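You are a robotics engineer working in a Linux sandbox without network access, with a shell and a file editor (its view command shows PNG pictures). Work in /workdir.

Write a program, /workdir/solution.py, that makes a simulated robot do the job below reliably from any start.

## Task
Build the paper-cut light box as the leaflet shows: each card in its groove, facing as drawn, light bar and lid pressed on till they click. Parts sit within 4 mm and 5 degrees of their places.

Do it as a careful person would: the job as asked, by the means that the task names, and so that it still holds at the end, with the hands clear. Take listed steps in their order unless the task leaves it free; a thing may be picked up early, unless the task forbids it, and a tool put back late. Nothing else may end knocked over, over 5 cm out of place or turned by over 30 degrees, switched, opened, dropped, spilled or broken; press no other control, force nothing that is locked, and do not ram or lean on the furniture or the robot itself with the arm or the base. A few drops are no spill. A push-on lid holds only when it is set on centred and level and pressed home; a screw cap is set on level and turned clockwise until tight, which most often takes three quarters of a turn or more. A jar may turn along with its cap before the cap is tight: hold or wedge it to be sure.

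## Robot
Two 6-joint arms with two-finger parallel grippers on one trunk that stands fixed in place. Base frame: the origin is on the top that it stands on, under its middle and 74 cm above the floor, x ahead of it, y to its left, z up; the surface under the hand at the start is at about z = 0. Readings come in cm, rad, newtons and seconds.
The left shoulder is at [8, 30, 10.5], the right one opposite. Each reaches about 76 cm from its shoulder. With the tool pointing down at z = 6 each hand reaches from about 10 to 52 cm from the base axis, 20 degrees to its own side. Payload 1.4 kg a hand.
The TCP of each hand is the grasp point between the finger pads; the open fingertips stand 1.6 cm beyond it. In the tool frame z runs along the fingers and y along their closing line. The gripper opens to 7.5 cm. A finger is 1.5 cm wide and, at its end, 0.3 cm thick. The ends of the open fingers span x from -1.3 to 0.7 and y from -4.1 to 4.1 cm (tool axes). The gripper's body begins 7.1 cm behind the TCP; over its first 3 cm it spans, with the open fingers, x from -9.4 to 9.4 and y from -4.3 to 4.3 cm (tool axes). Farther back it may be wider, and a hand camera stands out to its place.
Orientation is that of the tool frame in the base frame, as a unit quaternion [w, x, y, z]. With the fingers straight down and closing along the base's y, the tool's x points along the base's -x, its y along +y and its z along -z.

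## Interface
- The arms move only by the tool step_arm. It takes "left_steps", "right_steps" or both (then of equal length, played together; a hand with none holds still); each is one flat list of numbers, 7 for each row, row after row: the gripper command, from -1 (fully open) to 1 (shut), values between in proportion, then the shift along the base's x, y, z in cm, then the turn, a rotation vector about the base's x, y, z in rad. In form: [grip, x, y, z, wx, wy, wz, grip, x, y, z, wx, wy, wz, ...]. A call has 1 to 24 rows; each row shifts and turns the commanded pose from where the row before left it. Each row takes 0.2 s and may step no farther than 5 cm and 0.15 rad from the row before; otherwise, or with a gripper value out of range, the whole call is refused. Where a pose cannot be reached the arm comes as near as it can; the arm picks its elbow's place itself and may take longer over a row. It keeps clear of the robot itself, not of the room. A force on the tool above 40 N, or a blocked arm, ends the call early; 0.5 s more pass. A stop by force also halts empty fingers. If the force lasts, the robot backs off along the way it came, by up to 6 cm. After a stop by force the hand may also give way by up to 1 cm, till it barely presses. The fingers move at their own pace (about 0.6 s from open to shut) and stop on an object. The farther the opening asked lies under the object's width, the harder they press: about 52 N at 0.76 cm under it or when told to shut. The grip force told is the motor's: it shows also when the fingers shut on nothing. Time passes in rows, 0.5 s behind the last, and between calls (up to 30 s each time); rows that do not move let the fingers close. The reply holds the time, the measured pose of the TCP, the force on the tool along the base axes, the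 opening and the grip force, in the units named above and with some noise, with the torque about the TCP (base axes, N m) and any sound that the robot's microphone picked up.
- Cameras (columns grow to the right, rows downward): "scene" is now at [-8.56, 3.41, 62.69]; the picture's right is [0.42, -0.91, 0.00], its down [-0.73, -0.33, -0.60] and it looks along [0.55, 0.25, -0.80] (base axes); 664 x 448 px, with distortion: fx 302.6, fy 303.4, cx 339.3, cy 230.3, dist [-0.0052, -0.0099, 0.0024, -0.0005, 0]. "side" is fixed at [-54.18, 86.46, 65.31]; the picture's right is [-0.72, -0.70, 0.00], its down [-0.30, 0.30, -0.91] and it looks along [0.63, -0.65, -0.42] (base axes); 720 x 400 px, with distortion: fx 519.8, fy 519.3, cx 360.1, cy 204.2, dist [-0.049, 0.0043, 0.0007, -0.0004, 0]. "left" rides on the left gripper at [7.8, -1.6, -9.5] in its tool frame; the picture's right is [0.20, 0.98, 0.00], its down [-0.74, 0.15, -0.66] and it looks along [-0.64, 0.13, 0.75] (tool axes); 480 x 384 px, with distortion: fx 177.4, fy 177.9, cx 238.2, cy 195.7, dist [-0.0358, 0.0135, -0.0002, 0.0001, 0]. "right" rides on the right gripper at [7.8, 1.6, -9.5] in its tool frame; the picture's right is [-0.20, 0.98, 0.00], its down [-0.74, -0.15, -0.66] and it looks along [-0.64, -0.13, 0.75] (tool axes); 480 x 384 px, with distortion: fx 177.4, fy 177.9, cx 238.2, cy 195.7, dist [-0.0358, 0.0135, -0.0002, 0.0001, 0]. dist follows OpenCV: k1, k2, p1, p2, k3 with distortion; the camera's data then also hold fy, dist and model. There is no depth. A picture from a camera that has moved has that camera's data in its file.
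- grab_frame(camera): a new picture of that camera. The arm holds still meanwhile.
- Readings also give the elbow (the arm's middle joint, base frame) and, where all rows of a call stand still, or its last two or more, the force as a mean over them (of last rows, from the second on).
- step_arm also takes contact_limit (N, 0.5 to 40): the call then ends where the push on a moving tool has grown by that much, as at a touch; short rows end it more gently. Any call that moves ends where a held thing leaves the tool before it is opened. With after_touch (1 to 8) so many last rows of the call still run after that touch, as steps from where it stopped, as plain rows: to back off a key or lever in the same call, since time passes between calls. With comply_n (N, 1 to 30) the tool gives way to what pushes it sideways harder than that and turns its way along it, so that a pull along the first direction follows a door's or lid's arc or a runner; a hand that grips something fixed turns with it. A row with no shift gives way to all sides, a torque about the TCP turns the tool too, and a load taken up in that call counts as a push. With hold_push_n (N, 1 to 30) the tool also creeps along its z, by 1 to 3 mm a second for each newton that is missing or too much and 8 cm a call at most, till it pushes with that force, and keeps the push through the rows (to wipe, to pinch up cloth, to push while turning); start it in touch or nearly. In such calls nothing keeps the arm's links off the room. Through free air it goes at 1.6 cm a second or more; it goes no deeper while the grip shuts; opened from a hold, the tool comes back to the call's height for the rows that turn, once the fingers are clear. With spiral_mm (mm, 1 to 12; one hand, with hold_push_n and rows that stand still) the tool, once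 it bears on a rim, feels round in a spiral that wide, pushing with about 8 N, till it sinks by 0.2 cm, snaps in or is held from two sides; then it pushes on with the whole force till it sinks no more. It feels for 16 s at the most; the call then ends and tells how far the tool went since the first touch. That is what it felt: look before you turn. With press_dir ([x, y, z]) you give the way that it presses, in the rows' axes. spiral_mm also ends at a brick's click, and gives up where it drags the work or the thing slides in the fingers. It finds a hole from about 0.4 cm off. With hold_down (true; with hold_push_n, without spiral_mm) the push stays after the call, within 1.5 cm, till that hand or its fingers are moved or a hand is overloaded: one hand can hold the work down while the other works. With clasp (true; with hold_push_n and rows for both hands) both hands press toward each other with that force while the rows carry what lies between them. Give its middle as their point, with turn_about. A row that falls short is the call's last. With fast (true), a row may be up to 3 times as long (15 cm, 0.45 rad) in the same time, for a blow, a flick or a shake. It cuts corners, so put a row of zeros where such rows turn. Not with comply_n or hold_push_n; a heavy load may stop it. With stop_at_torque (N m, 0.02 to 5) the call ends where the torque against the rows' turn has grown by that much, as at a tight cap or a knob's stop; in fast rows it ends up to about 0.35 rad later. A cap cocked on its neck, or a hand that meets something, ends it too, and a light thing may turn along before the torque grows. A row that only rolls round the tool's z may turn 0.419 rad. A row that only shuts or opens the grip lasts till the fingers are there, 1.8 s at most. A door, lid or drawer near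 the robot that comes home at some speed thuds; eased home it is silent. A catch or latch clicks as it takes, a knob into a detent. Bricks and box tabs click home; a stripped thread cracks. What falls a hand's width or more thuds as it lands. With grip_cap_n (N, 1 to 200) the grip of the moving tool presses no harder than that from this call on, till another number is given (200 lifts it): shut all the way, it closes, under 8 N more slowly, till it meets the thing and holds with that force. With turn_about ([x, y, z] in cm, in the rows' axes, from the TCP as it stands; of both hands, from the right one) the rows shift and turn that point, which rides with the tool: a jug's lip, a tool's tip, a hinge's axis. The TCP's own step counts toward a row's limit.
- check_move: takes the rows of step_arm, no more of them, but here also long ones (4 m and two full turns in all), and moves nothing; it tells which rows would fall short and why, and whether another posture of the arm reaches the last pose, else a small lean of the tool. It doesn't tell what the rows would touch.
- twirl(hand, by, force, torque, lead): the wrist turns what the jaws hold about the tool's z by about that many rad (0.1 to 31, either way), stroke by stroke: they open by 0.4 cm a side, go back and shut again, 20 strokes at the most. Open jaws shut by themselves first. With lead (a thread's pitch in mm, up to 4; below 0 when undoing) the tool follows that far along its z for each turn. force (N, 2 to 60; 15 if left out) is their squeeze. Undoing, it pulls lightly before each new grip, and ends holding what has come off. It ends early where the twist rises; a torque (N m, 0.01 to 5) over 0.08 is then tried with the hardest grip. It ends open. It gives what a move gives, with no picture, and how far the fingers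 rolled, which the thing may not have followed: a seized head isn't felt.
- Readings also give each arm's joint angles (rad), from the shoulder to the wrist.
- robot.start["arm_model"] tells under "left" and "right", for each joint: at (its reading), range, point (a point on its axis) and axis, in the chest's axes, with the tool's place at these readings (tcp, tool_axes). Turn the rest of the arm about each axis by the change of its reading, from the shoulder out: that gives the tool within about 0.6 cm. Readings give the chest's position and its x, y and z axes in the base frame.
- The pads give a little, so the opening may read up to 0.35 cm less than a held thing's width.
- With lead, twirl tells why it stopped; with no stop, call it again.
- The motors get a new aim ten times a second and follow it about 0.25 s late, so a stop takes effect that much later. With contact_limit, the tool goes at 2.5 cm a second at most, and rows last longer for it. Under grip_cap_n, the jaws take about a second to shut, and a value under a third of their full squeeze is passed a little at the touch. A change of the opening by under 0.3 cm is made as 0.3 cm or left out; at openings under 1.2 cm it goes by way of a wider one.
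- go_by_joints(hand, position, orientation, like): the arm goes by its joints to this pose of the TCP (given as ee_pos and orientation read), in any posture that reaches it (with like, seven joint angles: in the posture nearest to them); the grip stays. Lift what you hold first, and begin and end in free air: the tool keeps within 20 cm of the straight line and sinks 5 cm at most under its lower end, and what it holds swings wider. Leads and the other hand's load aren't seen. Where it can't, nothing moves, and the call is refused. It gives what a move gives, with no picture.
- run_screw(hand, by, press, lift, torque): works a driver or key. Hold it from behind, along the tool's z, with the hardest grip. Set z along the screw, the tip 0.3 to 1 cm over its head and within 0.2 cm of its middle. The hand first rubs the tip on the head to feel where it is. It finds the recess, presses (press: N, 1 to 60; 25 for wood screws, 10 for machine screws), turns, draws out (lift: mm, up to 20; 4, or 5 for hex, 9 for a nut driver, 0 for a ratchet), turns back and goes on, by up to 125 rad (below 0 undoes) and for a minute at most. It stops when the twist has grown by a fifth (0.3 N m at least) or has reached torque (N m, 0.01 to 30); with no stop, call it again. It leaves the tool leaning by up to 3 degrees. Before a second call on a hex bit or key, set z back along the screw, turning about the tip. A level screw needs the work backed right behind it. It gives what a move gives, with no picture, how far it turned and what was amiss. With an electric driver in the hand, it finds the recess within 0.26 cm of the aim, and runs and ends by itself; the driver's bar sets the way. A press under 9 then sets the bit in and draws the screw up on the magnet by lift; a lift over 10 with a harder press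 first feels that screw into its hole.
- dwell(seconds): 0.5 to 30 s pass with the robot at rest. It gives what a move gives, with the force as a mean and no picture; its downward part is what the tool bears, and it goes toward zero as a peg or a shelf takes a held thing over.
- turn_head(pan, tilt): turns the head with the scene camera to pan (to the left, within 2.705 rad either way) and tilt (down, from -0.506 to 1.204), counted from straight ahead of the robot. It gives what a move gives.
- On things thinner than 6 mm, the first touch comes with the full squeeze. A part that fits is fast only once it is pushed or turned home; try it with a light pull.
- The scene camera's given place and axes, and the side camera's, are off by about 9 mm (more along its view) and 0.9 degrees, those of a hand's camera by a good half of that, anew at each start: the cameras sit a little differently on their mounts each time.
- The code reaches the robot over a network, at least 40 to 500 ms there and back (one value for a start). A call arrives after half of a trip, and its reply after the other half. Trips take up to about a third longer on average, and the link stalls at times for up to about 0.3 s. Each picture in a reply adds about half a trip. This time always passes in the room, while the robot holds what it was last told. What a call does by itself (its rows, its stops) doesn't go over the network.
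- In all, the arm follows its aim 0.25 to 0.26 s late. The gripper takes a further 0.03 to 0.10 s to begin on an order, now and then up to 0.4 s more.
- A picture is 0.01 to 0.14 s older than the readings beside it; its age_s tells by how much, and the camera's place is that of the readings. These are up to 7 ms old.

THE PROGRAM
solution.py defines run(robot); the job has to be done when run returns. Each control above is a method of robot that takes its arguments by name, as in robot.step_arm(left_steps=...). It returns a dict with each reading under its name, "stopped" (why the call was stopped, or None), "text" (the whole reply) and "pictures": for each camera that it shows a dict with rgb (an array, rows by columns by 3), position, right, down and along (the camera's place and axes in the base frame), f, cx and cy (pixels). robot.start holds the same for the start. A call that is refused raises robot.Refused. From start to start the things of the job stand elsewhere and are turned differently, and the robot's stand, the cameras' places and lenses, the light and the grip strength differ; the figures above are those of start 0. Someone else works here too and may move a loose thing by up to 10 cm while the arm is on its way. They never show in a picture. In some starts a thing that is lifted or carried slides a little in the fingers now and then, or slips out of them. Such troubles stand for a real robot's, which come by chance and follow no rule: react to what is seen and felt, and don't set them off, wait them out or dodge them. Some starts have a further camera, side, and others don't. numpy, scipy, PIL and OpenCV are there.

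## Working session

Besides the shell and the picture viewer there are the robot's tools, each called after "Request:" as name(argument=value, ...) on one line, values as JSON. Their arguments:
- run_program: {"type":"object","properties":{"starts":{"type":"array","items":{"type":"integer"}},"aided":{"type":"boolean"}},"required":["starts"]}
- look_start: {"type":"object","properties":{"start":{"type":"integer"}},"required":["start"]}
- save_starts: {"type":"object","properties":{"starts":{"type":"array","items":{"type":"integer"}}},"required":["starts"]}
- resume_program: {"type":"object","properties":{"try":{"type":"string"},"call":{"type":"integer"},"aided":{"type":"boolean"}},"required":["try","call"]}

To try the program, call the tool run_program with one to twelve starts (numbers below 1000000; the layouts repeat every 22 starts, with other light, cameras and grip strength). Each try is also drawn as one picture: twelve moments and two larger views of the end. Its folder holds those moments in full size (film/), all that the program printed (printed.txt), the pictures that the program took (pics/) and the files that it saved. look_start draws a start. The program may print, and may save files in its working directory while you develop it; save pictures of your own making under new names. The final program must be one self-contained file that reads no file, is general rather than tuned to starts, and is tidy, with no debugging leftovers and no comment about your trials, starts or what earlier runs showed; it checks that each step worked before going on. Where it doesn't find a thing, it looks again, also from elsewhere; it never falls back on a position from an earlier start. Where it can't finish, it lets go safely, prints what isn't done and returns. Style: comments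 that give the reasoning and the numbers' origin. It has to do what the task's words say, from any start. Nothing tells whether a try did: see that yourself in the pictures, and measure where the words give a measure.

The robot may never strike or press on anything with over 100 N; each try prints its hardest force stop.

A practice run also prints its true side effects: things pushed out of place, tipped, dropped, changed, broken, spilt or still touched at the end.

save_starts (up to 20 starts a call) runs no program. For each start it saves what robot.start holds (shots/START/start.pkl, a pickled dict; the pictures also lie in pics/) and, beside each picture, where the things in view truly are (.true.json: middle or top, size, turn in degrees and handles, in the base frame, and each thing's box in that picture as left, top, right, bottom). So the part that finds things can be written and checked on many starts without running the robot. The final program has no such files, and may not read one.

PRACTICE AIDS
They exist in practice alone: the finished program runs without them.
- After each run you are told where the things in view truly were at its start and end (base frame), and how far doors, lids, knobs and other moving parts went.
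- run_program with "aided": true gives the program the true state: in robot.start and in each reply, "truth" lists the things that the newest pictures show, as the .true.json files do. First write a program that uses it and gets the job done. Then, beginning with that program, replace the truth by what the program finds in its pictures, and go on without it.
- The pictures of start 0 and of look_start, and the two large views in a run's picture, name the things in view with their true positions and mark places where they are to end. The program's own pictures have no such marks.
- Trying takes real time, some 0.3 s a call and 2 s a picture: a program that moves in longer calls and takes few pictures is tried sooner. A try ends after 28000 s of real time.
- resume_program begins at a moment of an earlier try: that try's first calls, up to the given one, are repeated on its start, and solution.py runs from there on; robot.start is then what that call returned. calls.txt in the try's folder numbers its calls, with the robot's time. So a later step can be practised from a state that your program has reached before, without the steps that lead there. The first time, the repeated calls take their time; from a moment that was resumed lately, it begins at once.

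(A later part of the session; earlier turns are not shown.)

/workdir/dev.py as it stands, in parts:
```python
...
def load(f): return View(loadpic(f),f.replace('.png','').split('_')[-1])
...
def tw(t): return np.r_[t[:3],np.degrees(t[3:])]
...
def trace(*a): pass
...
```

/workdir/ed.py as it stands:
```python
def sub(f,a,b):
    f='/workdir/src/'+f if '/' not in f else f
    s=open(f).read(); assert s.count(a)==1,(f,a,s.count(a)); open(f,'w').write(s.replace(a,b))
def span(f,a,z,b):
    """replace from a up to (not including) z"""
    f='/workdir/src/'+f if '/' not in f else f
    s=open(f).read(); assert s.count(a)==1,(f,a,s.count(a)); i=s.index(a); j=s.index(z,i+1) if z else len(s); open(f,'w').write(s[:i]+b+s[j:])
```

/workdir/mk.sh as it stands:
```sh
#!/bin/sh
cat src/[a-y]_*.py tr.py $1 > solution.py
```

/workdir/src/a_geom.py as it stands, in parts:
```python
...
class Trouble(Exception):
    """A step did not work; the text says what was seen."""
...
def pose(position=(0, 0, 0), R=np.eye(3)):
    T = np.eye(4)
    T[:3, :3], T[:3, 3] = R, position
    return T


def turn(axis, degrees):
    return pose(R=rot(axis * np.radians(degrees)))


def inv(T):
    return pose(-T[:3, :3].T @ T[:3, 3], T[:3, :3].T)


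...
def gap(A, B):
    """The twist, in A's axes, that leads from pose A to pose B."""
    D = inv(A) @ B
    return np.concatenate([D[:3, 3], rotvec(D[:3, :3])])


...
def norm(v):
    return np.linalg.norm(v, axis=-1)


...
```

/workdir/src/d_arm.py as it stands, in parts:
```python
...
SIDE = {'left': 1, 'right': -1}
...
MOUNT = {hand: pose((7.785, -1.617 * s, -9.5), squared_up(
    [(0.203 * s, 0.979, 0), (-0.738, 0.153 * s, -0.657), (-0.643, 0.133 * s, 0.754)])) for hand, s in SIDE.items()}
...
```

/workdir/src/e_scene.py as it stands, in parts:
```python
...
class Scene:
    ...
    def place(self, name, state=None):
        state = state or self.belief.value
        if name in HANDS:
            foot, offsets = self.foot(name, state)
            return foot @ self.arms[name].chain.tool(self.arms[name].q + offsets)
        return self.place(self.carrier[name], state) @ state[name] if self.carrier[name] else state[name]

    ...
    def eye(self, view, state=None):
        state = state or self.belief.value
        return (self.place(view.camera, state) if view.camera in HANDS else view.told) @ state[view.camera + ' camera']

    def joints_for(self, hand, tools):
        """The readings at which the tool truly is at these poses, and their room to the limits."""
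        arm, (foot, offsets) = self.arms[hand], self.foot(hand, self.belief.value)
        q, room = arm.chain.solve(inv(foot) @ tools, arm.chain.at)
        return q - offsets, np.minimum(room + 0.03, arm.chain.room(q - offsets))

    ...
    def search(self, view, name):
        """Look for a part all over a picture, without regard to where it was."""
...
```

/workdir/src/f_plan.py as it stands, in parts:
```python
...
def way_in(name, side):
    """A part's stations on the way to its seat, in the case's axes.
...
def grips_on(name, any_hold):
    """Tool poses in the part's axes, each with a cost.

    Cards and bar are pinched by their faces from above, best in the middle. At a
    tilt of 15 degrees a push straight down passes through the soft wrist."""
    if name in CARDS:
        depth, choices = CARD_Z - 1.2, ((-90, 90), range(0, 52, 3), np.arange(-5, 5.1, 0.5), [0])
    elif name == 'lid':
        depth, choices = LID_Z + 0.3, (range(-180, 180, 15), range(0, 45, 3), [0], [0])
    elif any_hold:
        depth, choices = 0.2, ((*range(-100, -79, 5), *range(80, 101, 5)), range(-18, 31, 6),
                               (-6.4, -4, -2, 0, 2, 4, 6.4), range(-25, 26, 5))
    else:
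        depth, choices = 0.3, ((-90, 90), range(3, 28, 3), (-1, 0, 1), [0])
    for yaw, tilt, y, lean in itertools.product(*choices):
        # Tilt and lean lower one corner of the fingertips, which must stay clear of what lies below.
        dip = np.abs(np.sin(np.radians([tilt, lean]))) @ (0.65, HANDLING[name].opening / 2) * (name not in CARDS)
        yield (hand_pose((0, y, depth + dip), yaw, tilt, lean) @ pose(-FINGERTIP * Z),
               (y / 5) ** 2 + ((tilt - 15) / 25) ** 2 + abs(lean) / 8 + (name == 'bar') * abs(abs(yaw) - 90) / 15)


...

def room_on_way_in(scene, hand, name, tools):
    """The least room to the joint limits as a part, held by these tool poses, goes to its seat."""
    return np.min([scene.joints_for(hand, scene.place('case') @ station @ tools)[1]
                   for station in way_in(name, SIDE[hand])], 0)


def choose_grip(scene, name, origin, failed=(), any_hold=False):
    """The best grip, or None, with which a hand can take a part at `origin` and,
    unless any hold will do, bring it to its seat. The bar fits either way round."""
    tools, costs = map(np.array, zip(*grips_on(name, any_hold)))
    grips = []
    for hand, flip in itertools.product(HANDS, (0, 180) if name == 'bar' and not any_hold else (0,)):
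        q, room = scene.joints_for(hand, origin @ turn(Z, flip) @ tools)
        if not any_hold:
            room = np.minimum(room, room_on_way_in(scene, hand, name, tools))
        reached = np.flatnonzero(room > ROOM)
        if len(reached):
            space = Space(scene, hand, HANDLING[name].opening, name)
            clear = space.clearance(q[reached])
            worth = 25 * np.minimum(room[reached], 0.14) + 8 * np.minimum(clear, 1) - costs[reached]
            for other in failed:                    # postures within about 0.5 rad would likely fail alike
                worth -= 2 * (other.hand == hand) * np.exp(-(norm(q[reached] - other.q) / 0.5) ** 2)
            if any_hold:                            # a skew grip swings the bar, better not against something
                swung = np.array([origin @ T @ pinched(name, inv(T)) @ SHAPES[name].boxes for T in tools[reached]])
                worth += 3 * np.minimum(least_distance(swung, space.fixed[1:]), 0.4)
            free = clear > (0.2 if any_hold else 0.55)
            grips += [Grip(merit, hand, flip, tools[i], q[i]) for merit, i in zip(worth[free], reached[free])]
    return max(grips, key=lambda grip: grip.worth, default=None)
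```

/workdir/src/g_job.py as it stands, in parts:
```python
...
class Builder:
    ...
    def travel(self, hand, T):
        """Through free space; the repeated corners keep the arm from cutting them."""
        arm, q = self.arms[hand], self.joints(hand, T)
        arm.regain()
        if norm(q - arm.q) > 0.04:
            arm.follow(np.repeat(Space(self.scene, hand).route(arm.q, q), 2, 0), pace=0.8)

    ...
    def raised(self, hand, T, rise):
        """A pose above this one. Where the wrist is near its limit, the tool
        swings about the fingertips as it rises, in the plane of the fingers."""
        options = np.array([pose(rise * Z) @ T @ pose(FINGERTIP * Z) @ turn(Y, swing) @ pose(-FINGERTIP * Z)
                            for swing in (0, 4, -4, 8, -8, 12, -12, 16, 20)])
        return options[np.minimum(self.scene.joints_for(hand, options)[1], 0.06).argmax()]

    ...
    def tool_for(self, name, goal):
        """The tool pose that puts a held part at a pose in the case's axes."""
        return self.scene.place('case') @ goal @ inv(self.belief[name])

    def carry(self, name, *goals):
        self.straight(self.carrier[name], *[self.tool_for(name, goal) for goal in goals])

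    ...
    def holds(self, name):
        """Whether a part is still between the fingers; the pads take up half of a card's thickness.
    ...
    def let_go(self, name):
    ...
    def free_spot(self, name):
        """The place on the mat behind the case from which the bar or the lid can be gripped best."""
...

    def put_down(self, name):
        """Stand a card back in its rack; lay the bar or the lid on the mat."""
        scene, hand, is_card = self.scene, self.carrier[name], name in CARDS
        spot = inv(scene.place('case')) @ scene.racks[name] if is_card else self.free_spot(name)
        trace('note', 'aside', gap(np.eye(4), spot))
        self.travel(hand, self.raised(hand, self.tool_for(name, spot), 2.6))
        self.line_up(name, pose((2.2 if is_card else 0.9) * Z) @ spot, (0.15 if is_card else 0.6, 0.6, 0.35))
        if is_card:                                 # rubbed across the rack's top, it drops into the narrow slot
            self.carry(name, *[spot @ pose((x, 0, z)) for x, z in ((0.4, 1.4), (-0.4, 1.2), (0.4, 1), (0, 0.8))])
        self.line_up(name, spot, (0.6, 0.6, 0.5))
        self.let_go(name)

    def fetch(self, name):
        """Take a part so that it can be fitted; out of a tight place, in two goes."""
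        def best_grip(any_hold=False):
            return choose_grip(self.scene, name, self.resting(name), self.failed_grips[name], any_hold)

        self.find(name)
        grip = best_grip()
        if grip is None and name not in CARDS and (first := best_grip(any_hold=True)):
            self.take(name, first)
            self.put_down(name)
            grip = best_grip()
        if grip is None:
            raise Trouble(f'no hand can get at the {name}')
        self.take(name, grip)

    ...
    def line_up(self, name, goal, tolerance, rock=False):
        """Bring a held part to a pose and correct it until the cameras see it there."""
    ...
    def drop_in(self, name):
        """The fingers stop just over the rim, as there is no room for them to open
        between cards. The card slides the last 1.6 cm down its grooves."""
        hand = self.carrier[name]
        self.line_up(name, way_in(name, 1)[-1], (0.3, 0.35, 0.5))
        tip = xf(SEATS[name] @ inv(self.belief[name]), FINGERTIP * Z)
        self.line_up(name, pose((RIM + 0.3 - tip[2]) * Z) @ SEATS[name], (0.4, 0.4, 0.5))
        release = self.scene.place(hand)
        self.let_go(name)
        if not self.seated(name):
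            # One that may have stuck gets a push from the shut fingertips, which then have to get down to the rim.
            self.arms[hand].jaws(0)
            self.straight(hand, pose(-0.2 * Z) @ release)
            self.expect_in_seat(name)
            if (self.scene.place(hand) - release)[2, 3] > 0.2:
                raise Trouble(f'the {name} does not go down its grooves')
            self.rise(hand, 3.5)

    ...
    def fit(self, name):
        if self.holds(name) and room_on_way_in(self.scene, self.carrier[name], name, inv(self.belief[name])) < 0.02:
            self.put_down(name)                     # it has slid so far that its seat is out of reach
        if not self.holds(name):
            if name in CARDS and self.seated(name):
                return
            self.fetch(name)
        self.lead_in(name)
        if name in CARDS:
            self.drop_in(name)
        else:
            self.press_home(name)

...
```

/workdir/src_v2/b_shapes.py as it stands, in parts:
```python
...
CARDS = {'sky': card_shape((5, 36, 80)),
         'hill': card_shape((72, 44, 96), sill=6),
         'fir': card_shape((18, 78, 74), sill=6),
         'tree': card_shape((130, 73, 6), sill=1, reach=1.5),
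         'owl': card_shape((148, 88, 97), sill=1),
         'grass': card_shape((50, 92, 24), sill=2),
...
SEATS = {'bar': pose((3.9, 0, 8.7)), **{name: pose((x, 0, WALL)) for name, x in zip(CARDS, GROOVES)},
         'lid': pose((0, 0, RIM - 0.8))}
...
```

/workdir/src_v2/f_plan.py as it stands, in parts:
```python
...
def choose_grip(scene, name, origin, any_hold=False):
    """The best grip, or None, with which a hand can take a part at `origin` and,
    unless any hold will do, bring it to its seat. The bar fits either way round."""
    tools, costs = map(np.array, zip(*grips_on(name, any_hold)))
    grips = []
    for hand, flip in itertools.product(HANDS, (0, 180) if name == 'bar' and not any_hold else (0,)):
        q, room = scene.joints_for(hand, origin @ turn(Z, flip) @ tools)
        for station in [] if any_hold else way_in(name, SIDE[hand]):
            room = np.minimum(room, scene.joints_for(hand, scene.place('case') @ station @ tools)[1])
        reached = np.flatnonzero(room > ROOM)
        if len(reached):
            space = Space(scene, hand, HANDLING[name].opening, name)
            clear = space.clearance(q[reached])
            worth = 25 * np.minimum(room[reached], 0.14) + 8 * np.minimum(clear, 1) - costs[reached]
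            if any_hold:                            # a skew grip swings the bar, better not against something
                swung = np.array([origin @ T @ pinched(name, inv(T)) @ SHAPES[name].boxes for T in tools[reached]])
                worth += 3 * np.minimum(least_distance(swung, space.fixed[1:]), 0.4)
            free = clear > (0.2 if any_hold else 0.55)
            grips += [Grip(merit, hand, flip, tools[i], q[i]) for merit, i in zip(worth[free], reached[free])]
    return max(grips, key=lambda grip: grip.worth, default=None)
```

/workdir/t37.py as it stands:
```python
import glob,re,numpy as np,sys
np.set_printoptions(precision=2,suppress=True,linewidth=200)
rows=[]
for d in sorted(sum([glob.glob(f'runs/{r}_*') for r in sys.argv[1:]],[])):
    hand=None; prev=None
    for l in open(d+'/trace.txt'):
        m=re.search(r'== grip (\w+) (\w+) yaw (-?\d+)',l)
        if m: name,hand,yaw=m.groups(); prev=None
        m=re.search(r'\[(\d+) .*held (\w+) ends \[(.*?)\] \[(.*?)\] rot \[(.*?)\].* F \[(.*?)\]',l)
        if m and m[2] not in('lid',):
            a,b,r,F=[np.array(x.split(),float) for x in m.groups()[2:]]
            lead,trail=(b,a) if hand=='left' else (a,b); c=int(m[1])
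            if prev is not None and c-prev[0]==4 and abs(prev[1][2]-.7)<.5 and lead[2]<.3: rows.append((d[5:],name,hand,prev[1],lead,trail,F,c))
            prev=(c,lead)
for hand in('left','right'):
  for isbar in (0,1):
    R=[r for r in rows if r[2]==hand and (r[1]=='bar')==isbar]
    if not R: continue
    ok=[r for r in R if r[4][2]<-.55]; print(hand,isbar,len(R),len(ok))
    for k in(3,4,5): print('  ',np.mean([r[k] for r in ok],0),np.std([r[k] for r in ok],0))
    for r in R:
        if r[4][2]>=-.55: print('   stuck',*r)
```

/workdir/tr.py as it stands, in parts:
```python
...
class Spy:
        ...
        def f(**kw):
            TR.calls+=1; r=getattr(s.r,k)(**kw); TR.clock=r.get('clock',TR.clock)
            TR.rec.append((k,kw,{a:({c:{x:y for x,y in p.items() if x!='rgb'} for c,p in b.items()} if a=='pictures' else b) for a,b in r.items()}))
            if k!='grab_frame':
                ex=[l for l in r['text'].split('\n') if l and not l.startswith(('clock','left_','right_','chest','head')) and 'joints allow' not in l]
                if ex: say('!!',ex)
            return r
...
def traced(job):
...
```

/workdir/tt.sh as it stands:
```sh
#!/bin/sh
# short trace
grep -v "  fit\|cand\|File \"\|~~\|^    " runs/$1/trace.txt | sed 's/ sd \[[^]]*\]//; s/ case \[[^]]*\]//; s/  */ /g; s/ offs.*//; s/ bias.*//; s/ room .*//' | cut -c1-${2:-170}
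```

Request:
run_program(starts=[9,15,20])

```text
start 9: the program ran to its end; ended at 780 s after 429 calls; force stops 0; side effects: none; picture: runs/018_start9/film.png
truly, at the start (base frame, cm): scalloped mount middle [27.3, 33.5, 5.9], turned -90.0 degrees; grass layer middle [32.4, 33.5, 5.9], turned -90.0 degrees; owl layer middle [18.3, -7.5, 5.9], turned -90.0 degrees; tree layer middle [22.8, 33.5, 5.9], turned -90.0 degrees; fir layer middle [28.2, -7.5, 5.9], turned -90.0 degrees; hill layer middle [23.4, -7.5, 5.9], turned -90.0 degrees; sky layer middle [37.0, 33.5, 5.9], turned -90.0 degrees; battery light bar middle [19.3, 40.6, 1.7], turned -89.0 degrees; light box lid middle [39.1, -7.5, 2.4], turned -90.0 degrees; pink page frame middle [27.5, -29.5, 1.9], turned -90.0 degrees; washi tape roll middle [42.9, -41.0, 1.7], turned -90.0 degrees; sequin pot middle [42.9, -49.0, 2.0], turned -90.0 degrees; light box case middle [25.0, 13.0, 6.2], turned -90.0 degrees; teal cover front middle [26.9, -46.9, 3.3], turned to 12.0 degrees (shut 90.0, open 0.0); light box leaflet middle [58.6, 13.0, 13.3], turned -90.0 degrees; teal cover spine middle [26.9, -54.8, 1.9], turned to -0.0 degrees (shut 90.0, open 0.0)
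truly, at the end (base frame, cm): scalloped mount middle [27.3, 33.5, 5.9], turned -90.0 degrees; grass layer middle [33.7, 33.5, 11.0], turned 43.0 degrees; owl layer middle [18.5, -7.5, 5.9], turned -90.0 degrees; tree layer middle [22.8, 33.5, 5.9], turned -90.0 degrees; fir layer middle [28.2, -7.5, 5.9], turned -90.0 degrees; hill layer middle [23.3, -7.3, 5.9], turned -90.0 degrees; sky layer middle [37.3, 33.5, 5.9], turned -90.0 degrees; battery light bar middle [19.3, 40.6, 1.7], turned -89.0 degrees; light box lid middle [39.1, -7.5, 2.4], turned -90.0 degrees; pink page frame middle [27.5, -29.5, 1.9], turned -90.0 degrees; light box case middle [25.0, 13.0, 6.2], turned -90.0 degrees; washi tape roll middle [42.9, -41.0, 1.7], turned -90.0 degrees; teal cover front middle [26.9, -46.9, 3.3], turned to 12.0 degrees (shut 90.0, open 0.0); sequin pot middle [42.9, -49.0, 2.0], turned -90.0 degrees; light box leaflet middle [58.6, 13.0, 13.3], turned -90.0 degrees; teal cover spine middle [26.9, -54.8, 1.9], turned to -0.0 degrees (shut 90.0, open 0.0)
truly, parts that move: teal cover front turns from 90 (shut) to 0 (open) degrees: 12 at the start, 12 to 12 on the way, 12 at the end; teal cover spine turns from 90 (shut) to 0 (open) degrees: -0 at the start, -0 to -0 on the way, -0 at the end
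Trying again, as the sky stays 1.4 cm off its way.
Trying again, as the hill stays 1.5 cm off its way.
Trying again, as the grass stays 1.4 cm off its way.
Trying again, as the grass stays 1.4 cm off its way.
Trying again, as the grass stays 1.4 cm off its way.
Trying again, as the grass stays 1.4 cm off its way.
Trying again, as the grass stays 1.4 cm off its way.
Trying again, as the grass stays 1.4 cm off its way.
grass the grass stays 1.4 cm off its way
Trying again, as the owl stays 1.3 cm off its way.
Trying again, as the owl stays 1.6 cm off its way.
Trying again, as the owl stays 1.4 cm off its way.
Trying again, as the owl stays 1.6 cm off its way.
Trying again, as the owl stays 1.6 cm off its way.
Trying again, as the owl stays 1.6 cm off its way.
owl the owl stays 1.6 cm off its way
Trying again, as the owl stays 1.7 cm off its way.
Trying again, as the owl stays 1.6 cm off its way.
Trying again, as the grass cannot be made out in the fingers.
Trying again, as the grass cannot be made out in the fingers.
Trying again, as the grass cannot be made out in the fingers.
Trying again, as the grass cannot be made out in the fingers.
p
    miss = lower_corners(name, self.watch(name)) - lower_corners(name, goal)
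                               ~~~~~~~~~~^^^^^^
  File "solution.py", line 1280, in watch
    raise Trouble(f'the {name} cannot be made out in the fingers')
<run_path>.Trouble: the grass cannot be made out in the fingers

start 15: the program ran to its end; ended at 767 s after 526 calls; force stops 0; side effects: lb owl is still touched; lb hills is still touched; picture: runs/018_start15/film.png
truly, at the start (base frame, cm): scalloped mount middle [27.3, 33.5, 5.9], turned -90.0 degrees; grass layer middle [32.4, 33.5, 5.9], turned -90.0 degrees; owl layer middle [18.3, -7.5, 5.9], turned -90.0 degrees; tree layer middle [22.8, 33.5, 5.9], turned -90.0 degrees; fir layer middle [28.2, -7.5, 5.9], turned -90.0 degrees; hill layer middle [23.4, -7.5, 5.9], turned -90.0 degrees; sky layer middle [37.0, 33.5, 5.9], turned -90.0 degrees; battery light bar middle [18.5, 34.3, 1.7], turned -82.0 degrees; light box lid middle [39.1, -7.5, 2.4], turned -90.0 degrees; washi tape roll middle [42.9, -41.0, 1.7], turned -90.0 degrees; pink page frame middle [27.5, -29.5, 1.9], turned -90.0 degrees; light box leaflet middle [58.5, 16.0, 13.3], turned -91.0 degrees; sequin pot middle [42.9, -49.0, 2.0], turned -90.0 degrees; light box case middle [25.0, 13.0, 6.2], turned -90.0 degrees; teal cover front middle [26.9, -46.9, 3.3], turned to 12.0 degrees (shut 90.0, open 0.0); teal cover spine middle [26.9, -54.8, 1.9], turned to -0.0 degrees (shut 90.0, open 0.0)
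truly, at the end (base frame, cm): scalloped mount middle [27.3, 33.5, 5.9], turned -90.0 degrees; grass layer middle [32.1, 33.5, 5.9], turned -90.0 degrees; owl layer middle [18.5, -6.8, 8.8], turned -91.0 degrees; tree layer middle [22.8, 33.5, 5.9], turned -90.0 degrees; fir layer middle [28.2, -7.5, 5.9], turned -90.0 degrees; hill layer middle [36.3, 35.6, 8.2], turned -90.0 degrees; sky layer middle [43.9, 37.9, 1.0], turned -95.0 degrees; battery light bar middle [18.5, 34.3, 1.7], turned -82.0 degrees; light box lid middle [39.1, -7.5, 2.4], turned -90.0 degrees; light box case middle [25.0, 13.0, 6.2], turned -90.0 degrees; pink page frame middle [27.5, -29.5, 1.9], turned -90.0 degrees; light box leaflet middle [58.5, 16.0, 13.3], turned -91.0 degrees; teal cover front middle [26.9, -46.9, 3.3], turned to 12.0 degrees (shut 90.0, open 0.0); washi tape roll middle [42.9, -41.0, 1.7], turned -90.0 degrees
truly, parts that move: teal cover front turns from 90 (shut) to 0 (open) degrees: 12 at the start, 12 to 12 on the way, 12 at the end; teal cover spine turns from 90 (shut) to 0 (open) degrees: -0 at the start, -0 to -0 on the way, -0 at the end
Trying again, as the sky stays 1.4 cm off its way.
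Trying again, as the sky stays 1.4 cm off its way.
Trying again, as the sky stays 1.4 cm off its way.
Trying again, as the sky stays 1.4 cm off its way.
Trying again, as the sky stays 1.4 cm off its way.
Trying again, as the sky stays 1.4 cm off its way.
sky the sky stays 1.4 cm off its way
Trying again, as the hill stays 1.0 cm off its way.
Trying again, as the hill stays 1.3 cm off its way.
Trying again, as the hill stays 1.2 cm off its way.
Trying again, as the hill stays 1.2 cm off its way.
Trying again, as the hill stays 1.3 cm off its way.
Trying again, as the hill stays 1.0 cm off its way.
hill the hill stays 1.2 cm off its way
Trying again, as no hand can get at the grass.
Trying again, as no hand can get at the grass.
Trying again, as no hand can get at the grass.
Trying again, as no hand can get at the grass.
Trying again, as no hand can get at the grass.
Trying again, as no hand can get at the grass.
grass no hand can get at the grass
Trying again, as the owl stays 1.6 cm off its way.
Trying again, as the owl stays 1.6 cm off its way.
Trying again, as the owl stays 1.6 cm off its way.
Trying again, as the owl stays 1.7 cm off its way.
Trying again, as the owl stays 1.7 cm off its way.
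Trying again, as the owl stays 1.6 cm off its way.
owl the owl stays 1.7 cm off its way
Trying again, as the sky stays 1.3 cm off its way.
Trying again, as the sky stays 1.0 cm off its way.
Trying again, as the sky stays 1.3 cm off its way.
Trying again, as the sky stays 1.5 cm off its way.
Trying again, as the sky stays 1.9 cm off its way.
Trying again, as the sky stays 2.0 cm off its way.
 0.6, 0.6, 0.35))
    ~~~~~~~~~~~~^^^^^^^^^^^^^^^^^^^^^^^^^^^^^^^^^^^^^^^^^^^^^^^^^^^^^^^^^^^^^^^^^^^^^^^^^^^^^^^^^^^^^^^^^
  File "solution.py", line 1363, in line_up
    raise Trouble(f'the {name} stays {np.abs(miss).max():.1f} cm off its way')
<run_path>.Trouble: the sky stays 2.0 cm off its way

start 20: the program ran to its end; ended at 949 s after 676 calls; force stops 0; side effects: lb grass is still touched; lb owl is still touched; picture: runs/018_start20/film.png
truly, at the start (base frame, cm): scalloped mount middle [27.3, 33.5, 5.9], turned -90.0 degrees; grass layer middle [32.4, 33.5, 5.9], turned -90.0 degrees; owl layer middle [18.3, -7.5, 5.9], turned -90.0 degrees; tree layer middle [22.8, 33.5, 5.9], turned -90.0 degrees; fir layer middle [28.2, -7.5, 5.9], turned -90.0 degrees; hill layer middle [23.4, -7.5, 5.9], turned -90.0 degrees; sky layer middle [37.0, 33.5, 5.9], turned -90.0 degrees; battery light bar middle [19.7, 33.6, 1.7], turned -88.0 degrees; light box lid middle [39.3, -10.3, 2.4], turned -97.0 degrees; washi tape roll middle [42.9, -41.0, 1.7], turned -90.0 degrees; pink page frame middle [27.5, -29.5, 1.9], turned -90.0 degrees; sequin pot middle [42.9, -49.0, 2.0], turned -90.0 degrees; light box case middle [25.0, 13.0, 6.2], turned -90.0 degrees; teal cover front middle [26.9, -46.9, 3.3], turned to 12.0 degrees (shut 90.0, open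 0.0); light box leaflet middle [58.6, 11.3, 13.3], turned -91.0 degrees; teal cover spine middle [26.9, -54.8, 1.9], turned to -0.0 degrees (shut 90.0, open 0.0)
truly, at the end (base frame, cm): scalloped mount middle [27.3, 33.5, 5.9], turned -90.0 degrees; grass layer middle [37.3, 34.8, 7.9], turned -90.0 degrees; owl layer middle [19.1, -6.9, 9.1], turned -90.0 degrees; tree layer middle [22.8, 33.5, 5.9], turned -90.0 degrees; fir layer middle [28.2, -7.5, 5.9], turned -90.0 degrees; hill layer middle [44.2, 36.4, 1.2], turned -89.0 degrees; sky layer middle [44.1, 36.8, 1.0], turned -90.0 degrees; battery light bar middle [19.7, 33.6, 1.7], turned -88.0 degrees; light box lid middle [39.3, -10.3, 2.4], turned -97.0 degrees; light box case middle [25.0, 13.0, 6.2], turned -90.0 degrees; pink page frame middle [27.5, -29.5, 1.9], turned -90.0 degrees; light box leaflet middle [58.6, 11.3, 13.3], turned -91.0 degrees; teal cover front middle [26.9, -46.9, 3.3], turned to 12.0 degrees (shut 90.0, open 0.0); washi tape roll middle [42.9, -41.0, 1.7], turned -90.0 degrees
truly, parts that move: teal cover front turns from 90 (shut) to 0 (open) degrees: 12 at the start, 12 to 12 on the way, 12 at the end; teal cover spine turns from 90 (shut) to 0 (open) degrees: -0 at the start, -0 to -0 on the way, -0 at the end
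Trying again, as the sky stays 1.4 cm off its way.
Trying again, as the sky stays 1.5 cm off its way.
Trying again, as the sky stays 1.4 cm off its way.
Trying again, as the sky stays 1.4 cm off its way.
Trying again, as the sky stays 1.4 cm off its way.
Trying again, as the sky stays 1.4 cm off its way.
sky the sky stays 1.4 cm off its way
Trying again, as the hill stays 1.5 cm off its way.
Trying again, as the hill stays 1.6 cm off its way.
Trying again, as the hill stays 1.5 cm off its way.
Trying again, as the hill stays 1.3 cm off its way.
Trying again, as the hill stays 1.4 cm off its way.
Trying again, as the hill stays 1.3 cm off its way.
hill the hill stays 1.3 cm off its way
Trying again, as the grass is not where it was.
Trying again, as the grass stays 1.3 cm off its way.
Trying again, as the grass stays 1.4 cm off its way.
Trying again, as the grass stays 1.3 cm off its way.
Trying again, as the grass stays 1.3 cm off its way.
Trying again, as the grass stays 1.3 cm off its way.
grass the grass stays 1.3 cm off its way
Trying again, as the owl stays 1.6 cm off its way.
Trying again, as the owl stays 1.7 cm off its way.
Trying again, as the owl stays 1.6 cm off its way.
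Trying again, as the owl stays 1.7 cm off its way.
Trying again, as the owl stays 1.7 cm off its way.
Trying again, as the owl stays 1.7 cm off its way.
owl the owl stays 1.7 cm off its way
Trying again, as the sky stays 2.2 cm off its way.
Trying again, as the sky stays 2.2 cm off its way.
Trying again, as the sky stays 2.1 cm off its way.
Trying again, as the sky stays 2.1 cm off its way.
Trying again, as the sky stays 2.1 cm off its way.
Trying again, as the sky stays 2.1 cm off its way.
ion.py", line 1326, in put_down
    self.line_up(name, spot, (0.6, 0.6, 0.5))
    ~~~~~~~~~~~~^^^^^^^^^^^^^^^^^^^^^^^^^^^^^
  File "solution.py", line 1363, in line_up
    raise Trouble(f'the {name} stays {np.abs(miss).max():.1f} cm off its way')
<run_path>.Trouble: the sky stays 2.1 cm off its way
```

```bash
cd /workdir; ./tt.sh 018_start15 | sed -n 8,30p | cut -c1-140; grep -c MOVED runs/018*/trace.txt; grep "MOVED" runs/018_start9/trace.txt runs/018_start15/trace.txt | sed 's/  */ /g' | cut -c1-140| head; ./tt.sh 018_start9 | grep -B3 -A2 -m1 "cannot be made" | cut -c1-140
```

```text
[32 84s] aside [11.89 20.62 -0. -0. -0. -0.47]
[36 90s] held sky ends [ 9.71 13.67 -8.38] [ 9.8 27.67 -8.41] rot [-0.11 0.18 -0.34] F [6.8 3.5 2.7] 0.11
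[36 90s] line up [0.05 0.06 0.02]
[40 97s] held sky ends [ 9.83 13.68 -9.22] [ 9.87 27.68 -9.21] rot [ 0.06 -0.77 -0.17] F [ 3.6 -0.2 16.1] 0.11
[40 97s] line up [0.1 0.06 1.4 ]
[43 100s] held sky ends [ 9.84 13.65 -9.22] [ 9.89 27.65 -9.21] rot [ 0.06 -1.03 -0.21] F [ 2.3 4.3 16.9] 0.11
[43 100s] line up [0.11 0.03 1.39]
[43 100s] TROUBLE the sky stays 1.4 cm off its way
[47 107s] held sky ends [-0.12 -7.03 2.73] [0. 6.9 1.41] rot [-5.42 -4.16 -0.32] F [4.9 0.1 5. ] 0.11
[47 107s] aside [11.9 20.62 -0. -0. -0. -0.5 ]
[51 114s] held sky ends [10.08 13.8 -8.2 ] [10.13 27.8 -8.16] rot [ 0.18 -0.56 -0.17] F [-5.1 -3.4 -2.8] 0.11
[51 114s] line up [0.35 0.18 0.24]
[54 117s] held sky ends [ 9.5 13.45 -8.46] [ 9.62 27.45 -8.5 ] rot [-0.16 0.46 -0.5 ] F [0.5 1.5 2.3] 0.11
[54 117s] line up [0.24 0.17 0.1 ]
[57 119s] held sky ends [ 9.55 13.67 -8.48] [ 9.64 27.67 -8.53] rot [-0.22 0.29 -0.38] F [-4.4 -3. -2.9] 0.11
[57 119s] line up [0.22 0.06 0.13]
[60 122s] held sky ends [ 9.67 13.48 -8.47] [ 9.84 27.48 -8.5 ] rot [-0.14 0.15 -0.72] F [-7. -1.1 -5.3] 0.11
[60 122s] line up [0.07 0.14 0.1 ]
[64 128s] held sky ends [ 9.94 13.65 -9.24] [ 9.98 27.65 -9.21] rot [ 0.1 -0.8 -0.19] F [ 4.3 -0.1 15.1] 0.11
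[64 128s] line up [0.2 0.04 1.39]
[67 131s] held sky ends [ 9.93 13.64 -9.23] [ 9.99 27.64 -9.21] rot [ 0.08 -0.94 -0.22] F [ 4.1 1.3 14.7] 0.11
[67 131s] line up [0.2 0.02 1.39]
[67 131s] TROUBLE the sky stays 1.4 cm off its way
runs/018_start15/trace.txt:4
runs/018_start20/trace.txt:1
runs/018_start9/trace.txt:0
runs/018_start15/trace.txt:[290 458s] fit scene grass 0.72 190 [-0.55 -0.3 0.01 -1.15 -1.38 -0.46] MOVED
runs/018_start15/trace.txt:[329 514s] fit right owl 0.68 168 [-0.01 -0.77 0.01 -4.65 0.01 0.04] MOVED
runs/018_start15/trace.txt:[377 586s] fit right owl 0.67 170 [ 0. -0.7 0.05 -4.33 -0.01 -0.09] MOVED
runs/018_start15/trace.txt:[380 588s] fit right owl 0.67 169 [ 0.02 -0.64 0.05 -3.21 -0.02 0.01] MOVED
[405 739s] held owl ends [ -3.4 -27.62 -10.48] [ -3.33 -13.62 -10.5 ] rot [-0.07 -0.2 -0.29] F [ 4.7 -6.7 3.6] 0.09
[405 739s] line up [0.09 0.12 0.12]
[408 745s] aside [ 7.58 20.51 -0. -0. -0. -0.06]
[413 760s] TROUBLE the grass cannot be made out in the fingers
[414 763s] aside [ 7.57 20.51 -0. -0. -0. -0.01]
[417 765s] TROUBLE the grass cannot be made out in the fingers
```

View /workdir/runs/018_start9/film.png

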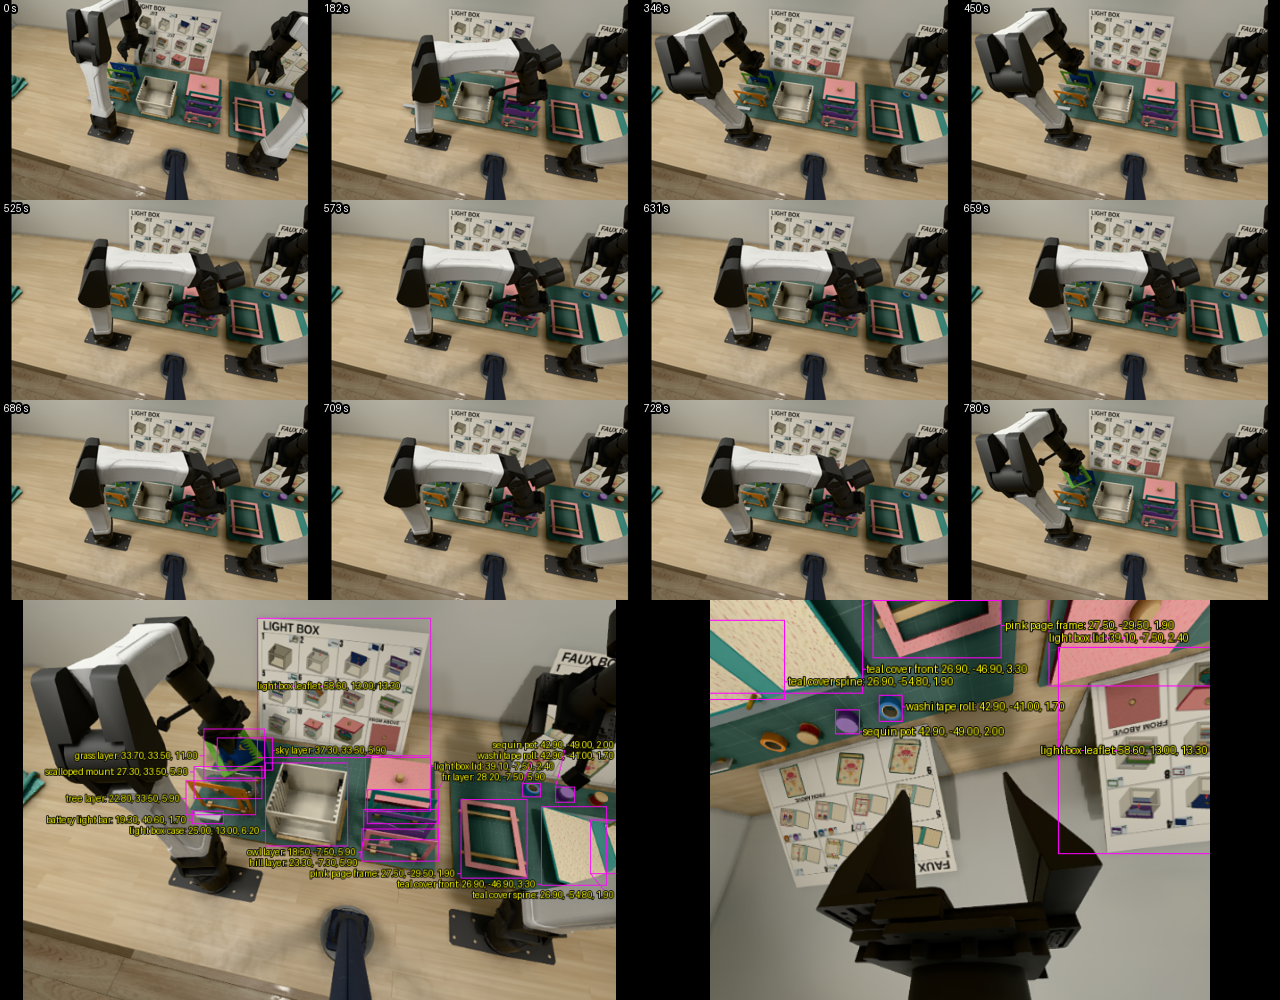

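```bash
cd /workdir && cat > t39.py <<'E'
from dev import *
import re
for d in sorted(sum([glob.glob(f'runs/{r}_*') for r in sys.argv[1:]],[])):
    ims,rec,_=pickle.load(open(d+'/trace.pkl','rb')); prev=None
    for l in open(d+'/trace.txt'):
        m=re.search(r'== grip (\w+) (\w+)',l)
        if m: name,hand=m.groups(); prev=None; k=0
        m=re.search(r'\[(\d+) .*held (\w+) ends.*?\] \[(.*?)\]',l)
        if m:
            c=int(m[1])-1-(name=='lid'); F=[f for f in ims.get('%03d_%s'%(c,hand),[]) if f[0]==name]
            if not F: continue
            H=MOUNT[hand]@F[0][3]; k+=1
            if prev is not None:
                g=tw(gap(np.eye(4),pose(-1.1*Z)@H@inv(prev)@pose(1.1*Z)))
                if norm(g[:3])>.25 or norm(g[3:])>2.5: print(d[5:],c,name,'look',k,g)
            prev=H
E
python3 t39.py 016 017 | cut -c1-120 | head -50
```

```text
016_start0 286 grass look 2 [-0.17  0.13  0.67  0.64 -1.61  0.09]
016_start4 127 hill look 2 [-0.28  0.03 -0.34  0.09  0.49 -0.  ]
016_start4 148 hill look 8 [ 0.43 -0.33 -0.69 -2.12 -1.35  0.15]
016_start4 151 hill look 9 [-0.24 -0.1   1.07 -0.47  2.43  0.12]
017_start15 233 tree look 2 [ 0.6  -0.03 -0.14 -0.15 -3.99 -0.02]
017_start15 236 tree look 3 [-0.48  0.08  0.39  0.24 -0.43 -0.25]
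017_start17 203 tree look 2 [-0.05 -0.03  0.1  -0.18 -3.53  0.03]
```

```bash
cd /workdir && python3 - <<'E'
from ed import *
span('g_job.py',"    def put_down(self","    def fetch(self",'''    def put_down(self, name):
        """Lay the bar or the lid on the mat. A card is leaned against the case, as its rack has no lead-in."""
        hand, spot = self.carrier[name], pose(11.2 * X) @ turn(Y, -10) if name in CARDS else self.free_spot(name)
        trace('note', 'aside', gap(np.eye(4), spot))
        self.travel(hand, self.raised(hand, self.tool_for(name, spot), 2.5))
        self.line_up(name, pose(Z) @ spot, (0.6, 0.6, 0.35))
        self.carry(name, spot)
        self.let_go(name)

''')
sub('g_job.py',"""        if self.holds(name) and room_on_way_in(self.scene, self.carrier[name], name, inv(self.belief[name])) < 0.02:
            self.put_down(name)                     # it has slid so far that its seat is out of reach
""","")
span('f_plan.py',"def room_on_way_in(","def choose_grip(","")
sub('f_plan.py',"""        if not any_hold:
            room = np.minimum(room, room_on_way_in(scene, hand, name, tools))
""","""        for station in [] if any_hold else way_in(name, SIDE[hand]):
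            room = np.minimum(room, scene.joints_for(hand, scene.place('case') @ station @ tools)[1])
""")
sub('f_plan.py',"CARD_Z - 1.2, ((-90, 90), range(0, 52, 3)","CARD_Z - 1.7, ((-90, 90), range(0, 52, 3)")
sub('g_job.py',"the last 1.6 cm down","the last 2 cm down")
E
grep -h "== grip" runs/01[67]*/trace.txt | grep -v "bar\|lid" | awk '{print $5,$6,"tilt",$10}' | sort | uniq -c | awk '{printf "%s %s %s x%s; ",$2,$3,$5,$1}'
cat > x4.py <<'E'
def drop_in(self,name): raise Trouble('test')
Builder.drop_in=drop_in
_run=run
def run(robot):
    k=int(abs(robot.start['left_ee_pos'][0])*100)%2
    for n in list(SEATS)[:1+k*2]: SEATS[n]=SEATS.pop(n)
    _run(robot)
run=traced(run)
E
./mk.sh x4.py
```

```text
fir left 21 x2; fir left 24 x9; fir right 24 x7; fir right 26 x1; grass left 21 x2; grass left 24 x21; grass left 26 x1; hill left 21 x2; hill left 24 x13; hill right 24 x4; hill right 26 x2; mount left 21 x11; mount left 24 x7; owl left 21 x2; owl left 24 x4; owl right 21 x4; owl right 24 x9; sky left 21 x1; sky left 24 x15; sky left 26 x3; tree left 18 x6; tree left 21 x13; 
```

Request:
run_program(starts=[3,4,20])

```text
start 3: the program ran to its end; ended at 245 s after 151 calls; force stops 0; side effects: none; picture: runs/019_start3/film.png
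truly, at the start (base frame, cm): scalloped mount middle [27.3, 33.5, 5.9], turned -90.0 degrees; grass layer middle [32.4, 33.5, 5.9], turned -90.0 degrees; owl layer middle [18.3, -7.5, 5.9], turned -90.0 degrees; tree layer middle [22.8, 33.5, 5.9], turned -90.0 degrees; fir layer middle [28.2, -7.5, 5.9], turned -90.0 degrees; hill layer middle [23.4, -7.5, 5.9], turned -90.0 degrees; sky layer middle [37.0, 33.5, 5.9], turned -90.0 degrees; battery light bar middle [17.6, 43.3, 1.7], turned 113.0 degrees; light box lid middle [39.7, -7.0, 2.4], turned -91.0 degrees; washi tape roll middle [42.9, -41.0, 1.7], turned -90.0 degrees; pink page frame middle [27.5, -29.5, 1.9], turned -90.0 degrees; sequin pot middle [42.9, -49.0, 2.0], turned -90.0 degrees; light box case middle [25.0, 13.0, 6.2], turned -90.0 degrees; teal cover front middle [26.9, -46.9, 3.3], turned to 12.0 degrees (shut 90.0, open 0.0); light box leaflet middle [59.5, 11.0, 13.3], turned -89.0 degrees; teal cover spine middle [26.9, -54.8, 1.9], turned to -0.0 degrees (shut 90.0, open 0.0)
truly, at the end (base frame, cm): scalloped mount middle [27.3, 33.5, 5.9], turned -90.0 degrees; grass layer middle [32.4, 33.5, 5.9], turned -90.0 degrees; owl layer middle [18.3, -7.5, 5.9], turned -90.0 degrees; tree layer middle [22.8, 33.5, 5.9], turned -90.0 degrees; fir layer middle [34.0, 12.8, 5.4], turned -90.0 degrees; hill layer middle [23.4, -7.5, 5.9], turned -90.0 degrees; sky layer middle [37.0, 33.5, 5.9], turned -90.0 degrees; battery light bar middle [17.6, 43.3, 1.7], turned 113.0 degrees; light box lid middle [39.7, -7.0, 2.4], turned -91.0 degrees; pink page frame middle [27.5, -29.5, 1.9], turned -90.0 degrees; washi tape roll middle [42.9, -41.0, 1.7], turned -90.0 degrees; light box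 case middle [25.0, 13.0, 6.2], turned -90.0 degrees; teal cover front middle [26.9, -46.9, 3.3], turned to 12.0 degrees (shut 90.0, open 0.0); sequin pot middle [42.9, -49.0, 2.0], turned -90.0 degrees; light box leaflet middle [59.5, 11.0, 13.3], turned -89.0 degrees; teal cover spine middle [26.9, -54.8, 1.9], turned to -0.0 degrees (shut 90.0, open 0.0)
truly, parts that move: teal cover front turns from 90 (shut) to 0 (open) degrees: 12 at the start, 12 to 12 on the way, 12 at the end; teal cover spine turns from 90 (shut) to 0 (open) degrees: -0 at the start, -0 to -0 on the way, -0 at the end
Trying again, as test.
Trying again, as test.
Trying again, as test.
Trying again, as test.
Trying again, as test.
Trying again, as test.
Not fitted: fir, tree, owl, grass, mount, lid, bar, sky, hill, as test.

start 4: the program ran to its end; ended at 238 s after 163 calls; force stops 0; side effects: none; picture: runs/019_start4/film.png
truly, at the start (base frame, cm): scalloped mount middle [27.3, 33.5, 5.9], turned -90.0 degrees; grass layer middle [32.4, 33.5, 5.9], turned -90.0 degrees; owl layer middle [18.3, -7.5, 5.9], turned -90.0 degrees; tree layer middle [22.8, 33.5, 5.9], turned -90.0 degrees; fir layer middle [28.2, -7.5, 5.9], turned -90.0 degrees; hill layer middle [23.4, -7.5, 5.9], turned -90.0 degrees; sky layer middle [37.0, 33.5, 5.9], turned -90.0 degrees; battery light bar middle [17.6, 39.1, 1.7], turned 73.0 degrees; light box lid middle [39.0, -6.6, 2.4], turned -85.0 degrees; washi tape roll middle [42.9, -41.0, 1.7], turned -90.0 degrees; pink page frame middle [27.5, -29.5, 1.9], turned -90.0 degrees; sequin pot middle [42.9, -49.0, 2.0], turned -90.0 degrees; light box case middle [25.0, 13.0, 6.2], turned -90.0 degrees; teal cover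 front middle [26.9, -46.9, 3.3], turned to 12.0 degrees (shut 90.0, open 0.0); light box leaflet middle [58.8, 10.6, 13.3], turned -89.0 degrees; teal cover spine middle [26.9, -54.8, 1.9], turned to -0.0 degrees (shut 90.0, open 0.0)
truly, at the end (base frame, cm): scalloped mount middle [27.3, 33.5, 5.9], turned -90.0 degrees; grass layer middle [32.4, 33.5, 5.9], turned -90.0 degrees; owl layer middle [18.3, -7.5, 5.9], turned -90.0 degrees; tree layer middle [22.8, 33.5, 5.9], turned -90.0 degrees; fir layer middle [28.2, -7.5, 5.9], turned -90.0 degrees; hill layer middle [23.4, -7.5, 5.9], turned -90.0 degrees; sky layer middle [34.0, 13.0, 5.5], turned -90.0 degrees; battery light bar middle [17.6, 39.1, 1.7], turned 73.0 degrees; light box lid middle [39.0, -6.6, 2.4], turned -85.0 degrees; pink page frame middle [27.5, -29.5, 1.9], turned -90.0 degrees; washi tape roll middle [42.9, -41.0, 1.7], turned -90.0 degrees; light box case middle [25.0, 13.0, 6.2], turned -90.0 degrees; teal cover front middle [26.9, -46.9, 3.3], turned to 12.0 degrees (shut 90.0, open 0.0); sequin pot middle [42.9, -49.0, 2.0], turned -90.0 degrees; light box leaflet middle [58.8, 10.6, 13.3], turned -89.0 degrees; teal cover spine middle [26.9, -54.8, 1.9], turned to -0.0 degrees (shut 90.0, open 0.0)
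truly, parts that move: teal cover front turns from 90 (shut) to 0 (open) degrees: 12 at the start, 12 to 12 on the way, 12 at the end; teal cover spine turns from 90 (shut) to 0 (open) degrees: -0 at the start, -0 to -0 on the way, -0 at the end
Trying again, as test.
Trying again, as test.
Trying again, as test.
Trying again, as test.
Trying again, as test.
Trying again, as test.
Not fitted: sky, hill, fir, tree, owl, grass, mount, lid, bar, as test.

start 20: the program ran to its end; ended at 245 s after 184 calls; force stops 0; side effects: none; picture: runs/019_start20/film.png
truly, at the start (base frame, cm): scalloped mount middle [27.3, 33.5, 5.9], turned -90.0 degrees; grass layer middle [32.4, 33.5, 5.9], turned -90.0 degrees; owl layer middle [18.3, -7.5, 5.9], turned -90.0 degrees; tree layer middle [22.8, 33.5, 5.9], turned -90.0 degrees; fir layer middle [28.2, -7.5, 5.9], turned -90.0 degrees; hill layer middle [23.4, -7.5, 5.9], turned -90.0 degrees; sky layer middle [37.0, 33.5, 5.9], turned -90.0 degrees; battery light bar middle [19.7, 33.6, 1.7], turned -88.0 degrees; light box lid middle [39.3, -10.3, 2.4], turned -97.0 degrees; washi tape roll middle [42.9, -41.0, 1.7], turned -90.0 degrees; pink page frame middle [27.5, -29.5, 1.9], turned -90.0 degrees; sequin pot middle [42.9, -49.0, 2.0], turned -90.0 degrees; light box case middle [25.0, 13.0, 6.2], turned -90.0 degrees; teal cover front middle [26.9, -46.9, 3.3], turned to 12.0 degrees (shut 90.0, open 0.0); light box leaflet middle [58.6, 11.3, 13.3], turned -91.0 degrees; teal cover spine middle [26.9, -54.8, 1.9], turned to -0.0 degrees (shut 90.0, open 0.0)
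truly, at the end (base frame, cm): scalloped mount middle [27.3, 33.5, 5.9], turned -90.0 degrees; grass layer middle [32.4, 33.5, 5.9], turned -90.0 degrees; owl layer middle [18.3, -7.5, 5.9], turned -90.0 degrees; tree layer middle [22.8, 33.5, 5.9], turned -90.0 degrees; fir layer middle [28.2, -7.5, 5.9], turned -90.0 degrees; hill layer middle [23.4, -7.5, 5.9], turned -90.0 degrees; sky layer middle [34.0, 13.2, 5.5], turned -90.0 degrees; battery light bar middle [19.7, 33.6, 1.7], turned -88.0 degrees; light box lid middle [39.3, -10.3, 2.4], turned -97.0 degrees; pink page frame middle [27.5, -29.5, 1.9], turned -90.0 degrees; washi tape roll middle [42.9, -41.0, 1.7], turned -90.0 degrees; light box case middle [25.0, 13.0, 6.2], turned -90.0 degrees; teal cover front middle [26.9, -46.9, 3.3], turned to 12.0 degrees (shut 90.0, open 0.0); sequin pot middle [42.9, -49.0, 2.0], turned -90.0 degrees; light box leaflet middle [58.6, 11.3, 13.3], turned -91.0 degrees; teal cover spine middle [26.9, -54.8, 1.9], turned to -0.0 degrees (shut 90.0, open 0.0)
truly, parts that move: teal cover front turns from 90 (shut) to 0 (open) degrees: 12 at the start, 12 to 12 on the way, 12 at the end; teal cover spine turns from 90 (shut) to 0 (open) degrees: -0 at the start, -0 to -0 on the way, -0 at the end
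Trying again, as test.
Trying again, as test.
Trying again, as test.
Trying again, as test.
Trying again, as test.
Trying again, as the sky stays 1.0 cm off its way.
Not fitted: sky, hill, fir, tree, owl, grass, mount, lid, bar, as test.
```

```bash
cd /workdir; python3 t37.py 019; ./mk.sh x0.py; rm -rf src_v3; cp -r src src_v3
```

```text
left 0 14 13
   [0.08 6.78 0.69] [0.05 0.07 0.05]
   [ 0.01  6.91 -0.86] [0.04 0.02 0.1 ]
   [-0.1  -7.    0.69] [0.06 0.02 0.11]
   stuck 019_start20 sky left [0.02 6.83 0.83] [ 0.33  6.67 -0.18] [ 0.22 -7.23  1.52] [-2.  -1.7  5.3] 154
right 0 7 7
   [ 0.07 -6.72  0.63] [0.05 0.04 0.05]
   [ 0.06 -6.94 -0.93] [0.   0.02 0.14]
   [0.01 6.98 0.55] [0.02 0.02 0.16]
```

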